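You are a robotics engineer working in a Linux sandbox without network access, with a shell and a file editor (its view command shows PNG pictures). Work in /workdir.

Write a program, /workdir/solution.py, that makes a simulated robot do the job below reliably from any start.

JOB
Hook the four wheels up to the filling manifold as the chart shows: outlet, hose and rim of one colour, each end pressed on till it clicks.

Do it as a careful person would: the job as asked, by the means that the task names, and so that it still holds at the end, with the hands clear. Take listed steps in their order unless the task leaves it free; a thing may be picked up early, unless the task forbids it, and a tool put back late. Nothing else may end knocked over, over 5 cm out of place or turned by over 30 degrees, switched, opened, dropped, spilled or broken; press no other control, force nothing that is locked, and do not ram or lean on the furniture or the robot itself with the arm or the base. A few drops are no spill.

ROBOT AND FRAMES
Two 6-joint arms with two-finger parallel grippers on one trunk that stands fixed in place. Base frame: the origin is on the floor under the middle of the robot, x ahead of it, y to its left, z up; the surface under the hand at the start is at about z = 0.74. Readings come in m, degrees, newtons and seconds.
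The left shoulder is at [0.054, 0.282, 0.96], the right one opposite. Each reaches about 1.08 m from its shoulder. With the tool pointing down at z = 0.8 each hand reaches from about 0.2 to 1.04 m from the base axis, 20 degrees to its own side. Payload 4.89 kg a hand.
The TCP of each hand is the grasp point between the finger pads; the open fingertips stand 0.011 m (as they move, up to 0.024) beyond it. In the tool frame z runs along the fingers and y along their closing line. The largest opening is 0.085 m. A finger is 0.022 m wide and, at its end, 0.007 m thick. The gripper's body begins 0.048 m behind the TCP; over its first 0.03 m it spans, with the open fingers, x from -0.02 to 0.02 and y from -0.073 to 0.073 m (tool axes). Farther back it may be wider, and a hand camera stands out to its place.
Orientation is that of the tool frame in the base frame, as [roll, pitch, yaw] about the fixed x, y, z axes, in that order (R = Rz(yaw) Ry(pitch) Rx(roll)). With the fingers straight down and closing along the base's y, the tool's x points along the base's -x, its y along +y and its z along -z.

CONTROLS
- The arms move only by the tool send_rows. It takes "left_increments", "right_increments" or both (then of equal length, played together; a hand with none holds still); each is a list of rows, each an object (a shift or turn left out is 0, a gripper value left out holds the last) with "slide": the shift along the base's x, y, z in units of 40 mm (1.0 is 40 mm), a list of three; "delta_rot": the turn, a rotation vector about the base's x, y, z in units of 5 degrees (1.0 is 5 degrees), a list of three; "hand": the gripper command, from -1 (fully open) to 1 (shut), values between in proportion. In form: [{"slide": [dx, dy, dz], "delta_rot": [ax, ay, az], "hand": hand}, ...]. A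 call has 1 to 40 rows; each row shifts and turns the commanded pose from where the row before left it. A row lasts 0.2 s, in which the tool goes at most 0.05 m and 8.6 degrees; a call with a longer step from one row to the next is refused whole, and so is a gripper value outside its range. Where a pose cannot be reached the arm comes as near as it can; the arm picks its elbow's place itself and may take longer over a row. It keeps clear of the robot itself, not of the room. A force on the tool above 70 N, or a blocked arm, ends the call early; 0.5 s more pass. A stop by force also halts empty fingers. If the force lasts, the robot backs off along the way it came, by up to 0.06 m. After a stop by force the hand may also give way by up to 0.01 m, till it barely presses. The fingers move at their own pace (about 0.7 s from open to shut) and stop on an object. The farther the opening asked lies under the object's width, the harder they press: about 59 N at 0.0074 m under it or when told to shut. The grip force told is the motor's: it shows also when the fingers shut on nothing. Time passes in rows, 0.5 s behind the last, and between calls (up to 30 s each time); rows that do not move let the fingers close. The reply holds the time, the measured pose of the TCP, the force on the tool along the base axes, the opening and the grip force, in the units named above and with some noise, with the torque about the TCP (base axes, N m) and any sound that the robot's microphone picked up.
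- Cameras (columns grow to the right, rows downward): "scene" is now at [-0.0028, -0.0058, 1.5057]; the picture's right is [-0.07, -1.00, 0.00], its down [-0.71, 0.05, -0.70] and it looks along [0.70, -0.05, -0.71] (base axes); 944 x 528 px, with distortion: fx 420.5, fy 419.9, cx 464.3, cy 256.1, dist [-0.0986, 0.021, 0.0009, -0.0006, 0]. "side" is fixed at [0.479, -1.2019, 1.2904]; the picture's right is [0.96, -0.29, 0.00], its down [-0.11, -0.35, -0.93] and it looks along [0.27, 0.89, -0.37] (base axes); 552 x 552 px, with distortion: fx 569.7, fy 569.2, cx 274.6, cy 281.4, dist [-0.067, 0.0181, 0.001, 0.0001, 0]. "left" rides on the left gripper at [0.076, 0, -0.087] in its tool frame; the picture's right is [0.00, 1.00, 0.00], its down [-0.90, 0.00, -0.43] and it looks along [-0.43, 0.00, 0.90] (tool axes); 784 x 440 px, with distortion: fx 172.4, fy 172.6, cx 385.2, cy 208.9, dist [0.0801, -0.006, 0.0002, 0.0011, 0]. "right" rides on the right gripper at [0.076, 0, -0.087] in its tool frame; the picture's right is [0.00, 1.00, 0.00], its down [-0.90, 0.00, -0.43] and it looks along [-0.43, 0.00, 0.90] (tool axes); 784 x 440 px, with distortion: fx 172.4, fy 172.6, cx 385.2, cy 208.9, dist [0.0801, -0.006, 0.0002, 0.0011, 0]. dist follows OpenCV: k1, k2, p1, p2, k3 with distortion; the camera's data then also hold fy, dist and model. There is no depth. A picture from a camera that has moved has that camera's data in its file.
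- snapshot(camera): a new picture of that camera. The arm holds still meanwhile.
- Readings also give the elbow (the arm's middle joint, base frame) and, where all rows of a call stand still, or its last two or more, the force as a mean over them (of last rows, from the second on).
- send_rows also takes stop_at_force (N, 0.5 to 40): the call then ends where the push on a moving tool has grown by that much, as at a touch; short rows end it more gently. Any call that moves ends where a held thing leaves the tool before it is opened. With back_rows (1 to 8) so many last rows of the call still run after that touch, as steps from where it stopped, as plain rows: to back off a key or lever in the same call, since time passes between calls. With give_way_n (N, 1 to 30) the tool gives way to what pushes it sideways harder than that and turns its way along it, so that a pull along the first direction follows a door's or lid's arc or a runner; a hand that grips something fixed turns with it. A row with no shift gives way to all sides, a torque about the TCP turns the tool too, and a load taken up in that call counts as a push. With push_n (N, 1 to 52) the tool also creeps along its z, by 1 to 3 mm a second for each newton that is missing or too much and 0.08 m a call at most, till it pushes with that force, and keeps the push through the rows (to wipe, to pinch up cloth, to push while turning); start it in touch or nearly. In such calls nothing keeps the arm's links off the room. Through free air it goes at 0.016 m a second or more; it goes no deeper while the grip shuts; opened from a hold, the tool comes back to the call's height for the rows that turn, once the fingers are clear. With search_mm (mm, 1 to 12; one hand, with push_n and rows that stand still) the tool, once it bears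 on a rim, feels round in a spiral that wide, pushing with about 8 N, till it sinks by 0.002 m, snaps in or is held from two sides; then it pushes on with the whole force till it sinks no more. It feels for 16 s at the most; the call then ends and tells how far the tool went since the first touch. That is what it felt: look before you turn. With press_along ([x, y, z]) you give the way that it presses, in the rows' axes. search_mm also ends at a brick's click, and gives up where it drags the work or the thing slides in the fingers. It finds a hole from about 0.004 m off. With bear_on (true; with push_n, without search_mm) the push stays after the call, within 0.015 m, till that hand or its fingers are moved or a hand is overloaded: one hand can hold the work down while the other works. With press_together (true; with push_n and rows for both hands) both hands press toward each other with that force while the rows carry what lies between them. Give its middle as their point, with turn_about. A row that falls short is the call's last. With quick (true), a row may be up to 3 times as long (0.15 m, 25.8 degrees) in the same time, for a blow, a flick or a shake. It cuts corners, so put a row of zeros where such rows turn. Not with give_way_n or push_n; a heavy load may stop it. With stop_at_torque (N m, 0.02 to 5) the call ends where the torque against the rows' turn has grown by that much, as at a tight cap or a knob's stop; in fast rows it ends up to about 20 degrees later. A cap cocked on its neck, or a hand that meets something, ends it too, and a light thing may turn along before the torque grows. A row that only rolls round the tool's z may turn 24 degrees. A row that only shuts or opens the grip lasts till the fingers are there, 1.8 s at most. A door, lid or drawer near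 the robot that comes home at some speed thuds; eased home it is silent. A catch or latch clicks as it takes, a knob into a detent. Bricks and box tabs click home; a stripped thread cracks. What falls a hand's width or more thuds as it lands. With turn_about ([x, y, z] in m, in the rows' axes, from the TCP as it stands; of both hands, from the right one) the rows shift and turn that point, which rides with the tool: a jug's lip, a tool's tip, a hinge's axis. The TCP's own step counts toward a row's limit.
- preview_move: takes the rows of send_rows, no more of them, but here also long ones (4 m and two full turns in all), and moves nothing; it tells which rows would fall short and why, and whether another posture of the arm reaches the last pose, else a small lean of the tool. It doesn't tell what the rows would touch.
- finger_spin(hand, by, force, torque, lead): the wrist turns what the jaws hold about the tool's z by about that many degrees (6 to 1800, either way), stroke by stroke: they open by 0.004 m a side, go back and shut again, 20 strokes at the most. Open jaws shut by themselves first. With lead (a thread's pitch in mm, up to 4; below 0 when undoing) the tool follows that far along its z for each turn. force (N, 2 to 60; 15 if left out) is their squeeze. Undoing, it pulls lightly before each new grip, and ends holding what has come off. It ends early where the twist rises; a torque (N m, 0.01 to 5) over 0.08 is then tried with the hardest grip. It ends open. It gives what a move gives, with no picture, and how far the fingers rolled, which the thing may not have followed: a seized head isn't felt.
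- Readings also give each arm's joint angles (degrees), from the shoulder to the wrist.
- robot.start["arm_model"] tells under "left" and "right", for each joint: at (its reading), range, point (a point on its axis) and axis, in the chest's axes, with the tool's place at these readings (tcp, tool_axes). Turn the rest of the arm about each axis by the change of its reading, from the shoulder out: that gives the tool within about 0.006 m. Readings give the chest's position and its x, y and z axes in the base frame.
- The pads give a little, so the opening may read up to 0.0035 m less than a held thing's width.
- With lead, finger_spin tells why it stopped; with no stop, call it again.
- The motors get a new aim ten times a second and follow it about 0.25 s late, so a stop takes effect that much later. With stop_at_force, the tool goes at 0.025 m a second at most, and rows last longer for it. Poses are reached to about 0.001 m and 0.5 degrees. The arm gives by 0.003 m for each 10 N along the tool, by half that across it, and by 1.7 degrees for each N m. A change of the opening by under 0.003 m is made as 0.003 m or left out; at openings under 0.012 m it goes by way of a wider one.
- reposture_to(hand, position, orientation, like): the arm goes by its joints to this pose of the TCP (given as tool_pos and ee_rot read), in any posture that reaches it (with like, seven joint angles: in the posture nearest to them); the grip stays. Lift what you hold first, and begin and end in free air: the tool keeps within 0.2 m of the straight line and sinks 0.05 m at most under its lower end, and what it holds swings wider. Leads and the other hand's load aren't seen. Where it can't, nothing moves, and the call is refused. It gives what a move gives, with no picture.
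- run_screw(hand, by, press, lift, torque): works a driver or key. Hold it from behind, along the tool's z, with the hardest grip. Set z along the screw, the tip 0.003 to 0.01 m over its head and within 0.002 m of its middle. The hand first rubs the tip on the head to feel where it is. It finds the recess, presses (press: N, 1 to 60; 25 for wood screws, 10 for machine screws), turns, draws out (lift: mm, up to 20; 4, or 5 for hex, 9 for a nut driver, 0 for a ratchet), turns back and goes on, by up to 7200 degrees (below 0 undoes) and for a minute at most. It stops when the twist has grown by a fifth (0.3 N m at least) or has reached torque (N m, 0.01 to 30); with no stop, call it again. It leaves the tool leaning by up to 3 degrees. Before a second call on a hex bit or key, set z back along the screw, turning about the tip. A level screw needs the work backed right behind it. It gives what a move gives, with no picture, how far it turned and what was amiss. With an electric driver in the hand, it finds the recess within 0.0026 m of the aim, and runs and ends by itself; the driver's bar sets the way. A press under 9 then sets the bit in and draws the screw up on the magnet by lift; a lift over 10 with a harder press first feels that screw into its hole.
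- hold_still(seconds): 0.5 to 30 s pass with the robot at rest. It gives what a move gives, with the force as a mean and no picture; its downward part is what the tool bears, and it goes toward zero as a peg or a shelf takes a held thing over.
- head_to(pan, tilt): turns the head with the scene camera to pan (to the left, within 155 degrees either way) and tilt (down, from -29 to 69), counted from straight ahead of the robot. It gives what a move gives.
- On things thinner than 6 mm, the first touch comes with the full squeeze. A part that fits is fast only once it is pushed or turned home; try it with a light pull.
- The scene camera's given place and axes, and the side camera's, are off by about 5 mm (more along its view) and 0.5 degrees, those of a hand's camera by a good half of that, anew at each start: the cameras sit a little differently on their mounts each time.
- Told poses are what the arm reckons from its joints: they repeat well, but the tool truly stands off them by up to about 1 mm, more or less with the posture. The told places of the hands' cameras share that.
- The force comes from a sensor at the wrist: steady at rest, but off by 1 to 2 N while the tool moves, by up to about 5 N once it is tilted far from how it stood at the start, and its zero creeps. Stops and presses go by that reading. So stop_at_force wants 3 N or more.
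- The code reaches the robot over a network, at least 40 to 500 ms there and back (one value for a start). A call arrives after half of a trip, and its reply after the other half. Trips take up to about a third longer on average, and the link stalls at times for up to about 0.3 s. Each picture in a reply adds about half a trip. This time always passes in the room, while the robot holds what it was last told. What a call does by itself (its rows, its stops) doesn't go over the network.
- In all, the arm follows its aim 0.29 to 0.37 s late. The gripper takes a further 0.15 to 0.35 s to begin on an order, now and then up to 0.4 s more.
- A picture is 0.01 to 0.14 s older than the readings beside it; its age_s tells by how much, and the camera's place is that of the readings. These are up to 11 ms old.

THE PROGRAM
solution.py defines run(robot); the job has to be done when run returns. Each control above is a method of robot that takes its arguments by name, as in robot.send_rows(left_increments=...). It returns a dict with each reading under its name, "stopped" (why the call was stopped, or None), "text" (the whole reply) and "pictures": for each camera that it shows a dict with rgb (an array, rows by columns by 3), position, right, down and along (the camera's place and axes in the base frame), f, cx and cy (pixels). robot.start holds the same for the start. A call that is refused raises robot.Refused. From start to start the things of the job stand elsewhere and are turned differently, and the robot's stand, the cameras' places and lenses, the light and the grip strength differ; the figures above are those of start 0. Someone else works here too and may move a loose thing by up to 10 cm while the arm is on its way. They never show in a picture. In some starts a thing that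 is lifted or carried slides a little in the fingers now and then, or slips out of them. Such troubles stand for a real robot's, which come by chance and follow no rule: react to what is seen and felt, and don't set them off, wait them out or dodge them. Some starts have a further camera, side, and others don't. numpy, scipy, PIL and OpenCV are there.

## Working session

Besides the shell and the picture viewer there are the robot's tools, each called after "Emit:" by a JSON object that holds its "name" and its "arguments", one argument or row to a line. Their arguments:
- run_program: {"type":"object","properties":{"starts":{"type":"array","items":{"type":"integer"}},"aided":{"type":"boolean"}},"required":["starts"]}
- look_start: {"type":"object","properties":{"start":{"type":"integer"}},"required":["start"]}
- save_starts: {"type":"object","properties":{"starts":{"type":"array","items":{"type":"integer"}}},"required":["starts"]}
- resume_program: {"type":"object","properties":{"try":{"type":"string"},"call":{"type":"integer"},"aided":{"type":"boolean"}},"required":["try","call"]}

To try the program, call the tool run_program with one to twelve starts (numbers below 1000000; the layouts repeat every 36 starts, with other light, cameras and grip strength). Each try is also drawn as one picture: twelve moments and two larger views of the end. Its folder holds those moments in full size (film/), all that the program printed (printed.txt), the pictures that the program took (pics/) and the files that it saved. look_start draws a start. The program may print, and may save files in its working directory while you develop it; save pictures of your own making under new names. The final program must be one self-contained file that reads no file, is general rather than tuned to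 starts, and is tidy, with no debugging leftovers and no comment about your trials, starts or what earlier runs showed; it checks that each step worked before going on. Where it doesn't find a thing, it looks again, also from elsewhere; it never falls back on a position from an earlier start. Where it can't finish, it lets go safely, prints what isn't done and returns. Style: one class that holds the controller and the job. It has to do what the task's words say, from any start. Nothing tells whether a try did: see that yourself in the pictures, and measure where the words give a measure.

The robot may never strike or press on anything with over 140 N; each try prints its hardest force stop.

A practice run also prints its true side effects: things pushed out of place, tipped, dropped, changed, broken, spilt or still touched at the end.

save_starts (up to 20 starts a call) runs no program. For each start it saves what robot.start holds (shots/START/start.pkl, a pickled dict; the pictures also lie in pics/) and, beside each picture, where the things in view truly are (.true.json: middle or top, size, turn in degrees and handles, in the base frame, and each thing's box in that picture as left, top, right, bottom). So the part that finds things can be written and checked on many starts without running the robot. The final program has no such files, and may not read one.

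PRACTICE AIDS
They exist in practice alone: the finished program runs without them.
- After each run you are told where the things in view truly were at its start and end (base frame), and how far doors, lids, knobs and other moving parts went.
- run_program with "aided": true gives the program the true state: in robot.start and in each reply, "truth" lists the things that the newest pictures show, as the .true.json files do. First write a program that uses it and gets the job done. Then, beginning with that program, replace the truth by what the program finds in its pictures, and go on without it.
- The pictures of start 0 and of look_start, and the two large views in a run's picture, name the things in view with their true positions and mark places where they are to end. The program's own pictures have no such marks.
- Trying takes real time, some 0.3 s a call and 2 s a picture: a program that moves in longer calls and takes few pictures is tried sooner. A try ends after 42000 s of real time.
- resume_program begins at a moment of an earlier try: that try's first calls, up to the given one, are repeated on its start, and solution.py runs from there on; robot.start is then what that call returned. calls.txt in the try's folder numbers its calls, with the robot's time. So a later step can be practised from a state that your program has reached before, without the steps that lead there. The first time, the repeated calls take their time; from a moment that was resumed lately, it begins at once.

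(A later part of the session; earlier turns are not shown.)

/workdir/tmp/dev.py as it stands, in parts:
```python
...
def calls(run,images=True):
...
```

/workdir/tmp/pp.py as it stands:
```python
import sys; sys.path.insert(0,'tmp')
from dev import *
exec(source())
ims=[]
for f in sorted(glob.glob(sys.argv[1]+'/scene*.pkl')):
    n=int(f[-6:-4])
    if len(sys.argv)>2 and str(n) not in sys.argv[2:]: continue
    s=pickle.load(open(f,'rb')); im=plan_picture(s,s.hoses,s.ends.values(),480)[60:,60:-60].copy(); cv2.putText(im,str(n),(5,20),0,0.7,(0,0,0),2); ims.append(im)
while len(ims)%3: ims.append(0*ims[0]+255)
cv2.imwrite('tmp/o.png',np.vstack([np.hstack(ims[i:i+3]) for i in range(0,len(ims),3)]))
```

View /workdir/runs/026_start50/film.png

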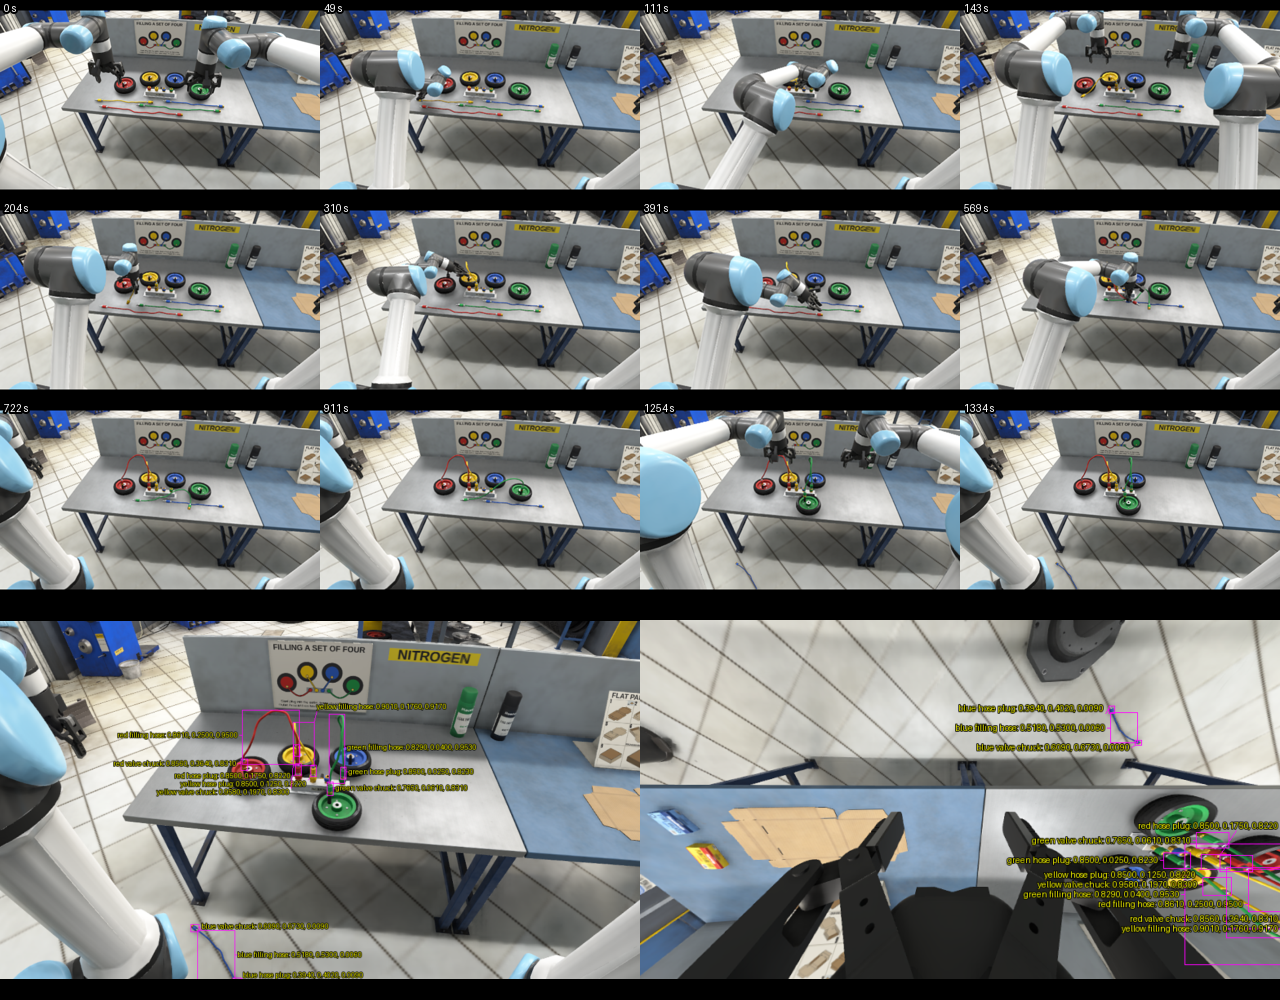

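```bash
cd /workdir && awk '/^STEP 10 /,/^STEP 12 /' runs/026_start50/log.txt | cut -c1-200 | grep -v "snap$\|snap " | tail -75; python3 tmp/pp.py runs/026_start50 8 9 10 11 12
```

```text
   #356 l t1052 4  [0.8342, 0.0338, 0.8433] F [-3.0, 1.5, 15.5] w 0.0181  
   #357 l t1053 4  [0.8338, 0.0339, 0.8423] F [-3.2, 1.9, 18.7] w 0.0181  
   #358 l t1055 4  [0.8335, 0.034, 0.8421] F [-1.2, 2.1, 22.3] w 0.0181  
   #359 l t1056 4  [0.8335, 0.0341, 0.8388] F [0.4, -0.8, 21.6] w 0.0181  
   #360 l t1058 4  [0.8338, 0.034, 0.8371] F [-3.3, 1.5, 24.9] w 0.0181  ['heard: snap']
   #361 l t1060 6  [0.8342, 0.0338, 0.8373] F [2.7, -1.7, 4.6] w 0.0181  
   #362 l t1061 4  [0.8343, 0.0334, 0.8375] F [2.2, 0.6, 1.6] w 0.0181  
   #363 l t1063 4  [0.8344, 0.0334, 0.8375] F [-1.0, 1.0, 1.1] w 0.0181  
PRESS True 
 > leave
   #364 l t1064 1  [0.8341, 0.0335, 0.8382] F [-1.3, 1.1, 0.5] w 0.0316  
   #365 l t1070 6 {'stop_at_force': 8} [0.773, 0.0685, 0.9173] F [-1.3, 0.6, 0.3] w 0.0316  
DONE
 > withdraw
   #366 l t1078 7 {'stop_at_force': 5} [0.7731, 0.0683, 1.1008] F [-1.0, 0.7, 0.4] w 0.0316  
   #367 l t1080 10  [0.6807, 0.2204, 1.0997] F [-1.2, 0.4, 0.1] w 0.0316  
 > survey
   #368 l t1084 16  [0.5396, 0.2672, 1.1] F [-1.2, 0.6, 0.4] w 0.0853  
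   #368 r t1084 16  [0.5388, -0.2669, 1.1002] F [-0.8, -1.2, 1.4] w 0.0853  
   #371 l t1086 7  [0.682, 0.1555, 1.0996] F [-1.6, 0.6, -0.1] w 0.0853  
   #371 r t1086 7  [0.6832, -0.155, 1.1007] F [-0.7, -1.1, 0.5] w 0.0853  
   #374 l t1089 6  [0.7763, 0.2182, 1.1005] F [-0.3, -1.0, 0.1] w 0.0853  
   #374 r t1089 6  [0.7756, -0.2186, 1.0999] F [-0.4, -0.7, 1.3] w 0.0853  
   #377 l t1091 9  [0.7415, 0.4951, 1.1001] F [-1.1, -0.4, 0.4] w 0.0853  
   #377 r t1091 9  [0.7422, -0.495, 1.1005] F [-0.3, 0.2, 0.8] w 0.0853  
   #380 l t1100 9  [0.5195, 0.6592, 1.0998] F [-0.2, -0.5, 0.0] w 0.0853  
   #380 r t1100 9  [0.5196, -0.6596, 1.0991] F [0.2, 0.1, 0.3] w 0.0853  
SURVEY True on gc gp rc rp yc yp {'yellow hose': 1, 'red hose': 1, 'green hose': 1}
    end blue plug [0.7874 0.0384 0.7492] [ 0.04  1.   -0.  ] m0.15 centre [0.788 0.045 0.749] None
    end blue chuck [ 0.781  -0.3031  0.7492] [ 0. -1. -0.] m0.25 centre [ 0.781 -0.304  0.749] None
    plan 0.7s blue chuck right blue chuck cost 8.0 | grasp c0.6 slant 55 open 0.036 az 90 at [ 0.78 -0.3   0.75] | seat az 80 c0.0 | hang True land [0.77 0.09]
    plan 0.1s blue plug None
    plan 2.7s blue shift left blue hose cost 2.5 | grasp c0.7 slant 90 open 0.036 az -86 at [ 0.79 -0.05  0.74] beyond 0.06 | hang False to [0.76 0.58 0.78] az -90
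STEP 11 left blue hose cost 2.5 | grasp c0.7 slant 90 open 0.036 az -86 at [ 0.79 -0.05  0.74] beyond 0.06 | hang False to [0.76 0.58 0.78] az -90
 > lay_anew
 > take
   #381 l t1110 23  [0.7465, -0.0191, 1.1] F [-0.2, 0.0, 0.0] w 0.0359  
   #382 l t1114 20  [0.7887, -0.0456, 0.8211] F [-0.2, -0.4, 0.2] w 0.0359  
   #383 l t1117 2 {'stop_at_force': 6} [0.7874, -0.0459, 0.787] F [-0.7, -0.7, 0.4] w 0.0359  
   #384 l t1119 7 {'stop_at_force': 7} [0.7872, -0.0459, 0.7646] F [-0.6, -0.8, 0.1] w 0.0359  
   #385 l t1121 1  [0.7873, -0.046, 0.7646] F [-0.5, -0.7, 0.2] w 0.0057  
TAKE [-0.005   0.      0.0211] [1.   0.   0.01] m0.00 0.0057
 > carry
   #386 l t1129 8 {'stop_at_force': 7} [0.7872, -0.0459, 0.9463] F [-0.4, -0.3, -1.5] w 0.0057  
   #387 l t1138 40  [0.7574, 0.5847, 0.8158] F [-0.7, -0.6, 0.0] w 0.0057  
CARRY True
   #388 l t1140 3 {'stop_at_force': 4} [0.757, 0.5849, 0.7757] F [-0.5, -0.3, 0.2] w 0.0057  
   #389 l t1142 1  [0.757, 0.5849, 0.7757] F [-0.6, -0.4, 0.3] w 0.0316  
   #390 l t1144 6  [0.7571, 0.5847, 0.8155] F [-0.1, -0.3, -0.5] w 0.0316  ['heard: thud, thud, thud']
LAID
 > withdraw
   #391 l t1156 10 {'stop_at_force': 5} [0.7569, 0.5846, 1.1] F [-0.3, -0.5, -0.8] w 0.0316  
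   #392 l t1161 22  [0.679, 0.2197, 1.1001] F [-1.1, 0.3, 0.0] w 0.0316  
 > survey
   #393 l t1165 18  [0.5133, 0.2178, 1.1] F [-1.2, 0.8, -0.5] w 0.0848  
   #393 r t1165 18  [0.5131, -0.2182, 1.0994] F [-0.4, -0.5, 1.1] w 0.0853  
   #396 l t1167 6  [0.6624, 0.1394, 1.0993] F [-1.7, 0.3, -0.3] w 0.0848  
   #396 r t1167 6  [0.662, -0.1388, 1.0994] F [-0.2, -0.7, 0.8] w 0.0853  
   #399 l t1170 7  [0.8094, 0.2188, 1.1005] F [-0.4, -1.0, -0.1] w 0.0848  
   #399 r t1170 7  [0.8094, -0.2197, 1.1008] F [-0.8, -0.3, 0.3] w 0.0853  
   #402 l t1172 9  [0.7161, 0.4698, 1.0997] F [-0.4, -0.2, -0.1] w 0.0848  
   #402 r t1172 9  [0.7166, -0.4692, 1.0997] F [-0.2, 0.0, 1.0] w 0.0853  
INCOMPLETE 8 ['blue plug', 'blue chuck']
   #405 l t1177 5  [0.7834, 0.4309, 1.0995] F [0.2, -0.9, 0.3] w 0.0848  
   #405 r t1177 5  [0.7829, -0.4304, 1.1] F [-0.7, -0.1, 0.3] w 0.0853  
   #408 l t1180 10  [0.777, 0.1264, 1.1009] F [-0.5, -0.2, 0.1] w 0.0848  
   #408 r t1180 10  [0.7771, -0.1271, 1.0996] F [-0.9, -1.1, 0.3] w 0.0853  
   #411 l t1183 11  [0.6109, 0.3796, 1.1001] F [-1.3, 1.2, 0.2] w 0.0848  
   #411 r t1183 11  [0.6101, -0.3792, 1.1] F [-0.5, -0.4, 1.1] w 0.0853  
INCOMPLETE 14 ['blue plug', 'blue chuck']
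   #414 l t1190 13  [0.5196, 0.6604, 1.0994] F [-0.3, -1.1, 0.1] w 0.0848  
   #414 r t1190 13  [0.5203, -0.66, 1.0994] F [-0.3, 0.0, 0.5] w 0.0853  
SURVEY True on gc gp rc rp yc yp {'yellow hose': 1, 'red hose': 1, 'green hose': 1, 'blue hose': 1}
    plan 0.0s blue shift None
STEP 12 None
```

View /workdir/tmp/o.png

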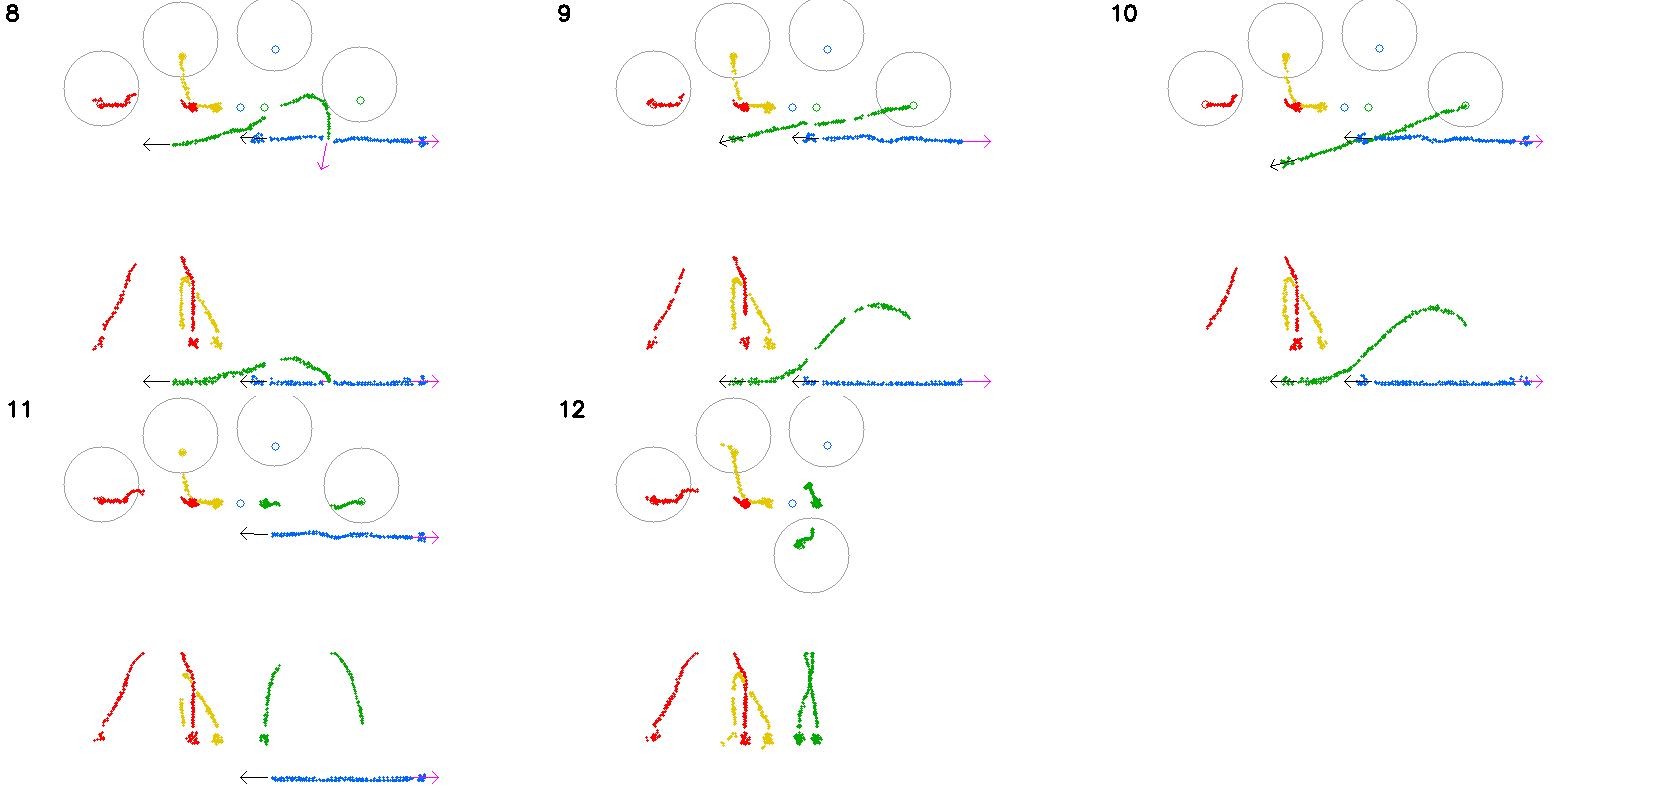

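```bash
cd /workdir && cp solution.py tmp/solution_026.py && sed -n 378,392p runs/026_start50/calls.txt | cut -c1-150 && cat > tmp/replay.py <<'E'
import sys; sys.path.insert(0,'tmp')
from dev import *
run,a,b,piece=sys.argv[1],int(sys.argv[2]),int(sys.argv[3]),int(sys.argv[4])
C=calls(run,images=False)
seq=[(i,n,kw) for i,(n,kw,r) in enumerate(C) if a<=i<=b and n=='send_rows']
open('solution.py','w').write('''import numpy as np
SEQ=%r
def run(robot):
    for i,n,kw in SEQ:
        keys=[k for k in kw if 'incr' in k]; h=keys[0].split('_')[0]; N=len(kw[keys[0]])
        for f in range(0,N,%d):
            r=robot.send_rows(**{k:(v[f:f+%d] if k in keys else v) for k,v in kw.items()})
            print(i,f,r[h+'_tool_pos'],r[h+'_force'],r[h+'_moment'],r['stopped'],'thud' in r['text'])
            if N>3: robot.snapshot(camera='scene')
'''%(seq,piece,piece))
E
python3 tmp/replay.py runs/026_start50 381 390 6
```

```text
378 1091.3 s snapshot
379 1091.4 s snapshot
380 1100.3 s send_rows
381 1109.9 s send_rows
382 1114.5 s send_rows
383 1116.8 s send_rows
384 1118.9 s send_rows
385 1121.0 s send_rows
386 1129.2 s send_rows
387 1137.9 s send_rows
388 1140.4 s send_rows
389 1141.6 s send_rows
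390 1143.5 s send_rows
391 1155.8 s send_rows
392 1160.8 s send_rows
```

Emit:
{"name": "resume_program", "arguments": {
  "try": "026_start50",
  "call": 380
}}

```text
start 50: the program ran to its end; ended at 1153 s after 44 calls; force stops 0; side effects: fh blue hose plug on the floor; fh blue hose chuck on the floor; picture: runs/027_start50/film.png
truly, at the start (base frame, m): red filling hose middle [0.682, 0.204, 0.744]; red hose plug middle [0.688, 0.453, 0.749], turned -174.0 degrees; red valve chuck middle [0.679, -0.037, 0.749], turned -178.0 degrees; green filling hose middle [0.732, -0.034, 0.744]; green hose plug middle [0.73, 0.215, 0.749], turned -172.0 degrees; green valve chuck middle [0.736, -0.276, 0.749], turned -175.0 degrees; yellow filling hose middle [0.757, 0.33, 0.745]; yellow hose plug middle [0.743, 0.508, 0.749], turned -169.0 degrees; yellow valve chuck middle [0.766, 0.159, 0.749], turned -172.0 degrees; blue filling hose middle [0.785, -0.133, 0.745]; blue hose plug middle [0.786, 0.046, 0.749], turned -172.0 degrees; blue valve chuck middle [0.781, -0.304, 0.749], turned -175.0 degrees
truly, at the end (base frame, m): red filling hose middle [0.861, 0.25, 0.95]; red hose plug middle [0.85, 0.175, 0.822], turned 0.0 degrees; red valve chuck middle [0.856, 0.364, 0.831], turned 81.0 degrees; green filling hose middle [0.839, 0.027, 0.95]; green hose plug middle [0.85, 0.025, 0.823], turned -76.0 degrees; green valve chuck middle [0.773, 0.054, 0.831], turned -168.0 degrees; yellow filling hose middle [0.901, 0.176, 0.917]; yellow hose plug middle [0.85, 0.125, 0.822], turned 69.0 degrees; yellow valve chuck middle [0.958, 0.197, 0.83], turned 11.0 degrees; blue filling hose middle [0.496, 0.567, 0.009]; blue hose plug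 middle [0.376, 0.433, 0.009], turned 137.0 degrees; blue valve chuck middle [0.601, 0.702, 0.009], turned 143.0 degrees; red-rimmed wheel middle [0.89, 0.365, 0.779], turned -91.0 degrees
381 0 [0.5736, 0.4975, 1.0998] [-0.7, -0.3, 0.0] [0.04, -0.1, 0.0] None False
381 6 [0.6388, 0.3037, 1.1005] [-0.5, -0.2, -0.3] [0.02, -0.1, 0.0] None False
381 12 [0.7035, 0.111, 1.0998] [-0.5, -0.7, 0.0] [0.08, -0.09, 0.0] None False
381 18 [0.7465, -0.018, 1.1002] [-0.2, -0.3, -0.1] [0.03, -0.05, 0.0] None False
382 0 [0.7598, -0.027, 1.0126] [-0.4, -0.2, 0.4] [0.01, -0.05, 0.01] None False
382 6 [0.7731, -0.0358, 0.9239] [0.1, -0.4, 0.1] [0.05, 0.0, 0.03] None False
382 12 [0.7862, -0.0443, 0.8359] [-0.7, -0.8, 0.2] [0.09, -0.12, 0.03] None False
382 18 [0.7884, -0.0452, 0.8207] [-0.9, -0.2, 0.0] [0.01, -0.13, 0.03] None False
383 0 [0.7869, -0.0454, 0.7869] [-0.6, -0.7, 0.5] [0.11, -0.12, 0.02] None False
384 0 [0.7872, -0.0458, 0.7649] [-0.7, -0.5, 0.5] [0.06, -0.12, 0.01] None False
384 6 [0.7872, -0.0458, 0.7652] [-0.7, -0.7, 0.5] [0.08, -0.11, 0.03] None False
385 0 [0.7872, -0.0458, 0.7651] [-0.6, -0.4, 0.6] [0.03, -0.11, 0.02] None False
386 0 [0.7874, -0.0461, 0.9178] [-0.5, -0.4, -0.8] [0.05, -0.08, 0.0] None False
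386 6 [0.7875, -0.0452, 0.9461] [-0.1, -0.6, -2.2] [0.04, 0.01, -0.01] None False
387 0 [0.7798, 0.06, 0.9418] [0.2, -6.1, -9.9] [0.29, 0.48, -0.32] None False
387 6 [0.768, 0.1537, 0.9271] [3.9, -43.6, -37.4] [2.05, 2.49, -2.75] None False
387 12 [0.7676, 0.2749, 0.9467] [-0.6, -0.8, -0.5] [0.09, -0.08, -0.01] None False
387 18 [0.7611, 0.3814, 0.9467] [-1.0, -0.2, -0.8] [0.02, -0.12, -0.01] None False
387 24 [0.7573, 0.4726, 0.9137] [-0.8, -0.7, -0.9] [0.11, -0.11, -0.01] None False
387 30 [0.7579, 0.5477, 0.8484] [-0.9, -0.8, -0.4] [0.08, -0.08, 0.0] None False
387 36 [0.7579, 0.585, 0.816] [-1.1, -0.7, -0.5] [0.07, -0.16, -0.02] None False
388 0 [0.7569, 0.5845, 0.7758] [-0.6, -0.7, 0.4] [0.1, -0.05, 0.0] None False
389 0 [0.7568, 0.5845, 0.7759] [-0.4, -0.7, 0.5] [0.09, 0.02, 0.0] None False
390 0 [0.7569, 0.5846, 0.8159] [-0.3, -0.8, -0.9] [0.11, -0.05, 0.01] None True
```

```bash
cd /workdir && python3 - <<'E'
import cv2,glob,numpy as np
fs=sorted(glob.glob('runs/027_start50/pics/*scene.png')); print(len(fs),fs[-20:])
fs=fs[-15:-3]
ims=[]
for f in fs:
    im=cv2.imread(f)[90:370,230:650]; cv2.putText(im,f[-13:-10],(4,16),0,0.6,(0,255,255),2); ims.append(im)
cv2.imwrite('tmp/o.png',np.vstack([np.hstack(ims[i:i+4]) for i in (0,4,8)]))
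E
```

```text
20 ['runs/027_start50/pics/428_scene.png', 'runs/027_start50/pics/430_scene.png', 'runs/027_start50/pics/432_scene.png', 'runs/027_start50/pics/434_scene.png', 'runs/027_start50/pics/436_scene.png', 'runs/027_start50/pics/438_scene.png', 'runs/027_start50/pics/440_scene.png', 'runs/027_start50/pics/442_scene.png', 'runs/027_start50/pics/445_scene.png', 'runs/027_start50/pics/447_scene.png', 'runs/027_start50/pics/450_scene.png', 'runs/027_start50/pics/452_scene.png', 'runs/027_start50/pics/454_scene.png', 'runs/027_start50/pics/456_scene.png', 'runs/027_start50/pics/458_scene.png', 'runs/027_start50/pics/460_scene.png', 'runs/027_start50/pics/462_scene.png', 'runs/027_start50/pics/464_scene.png', 'runs/027_start50/pics/466_scene.png', 'runs/027_start50/pics/470_scene.png']
```

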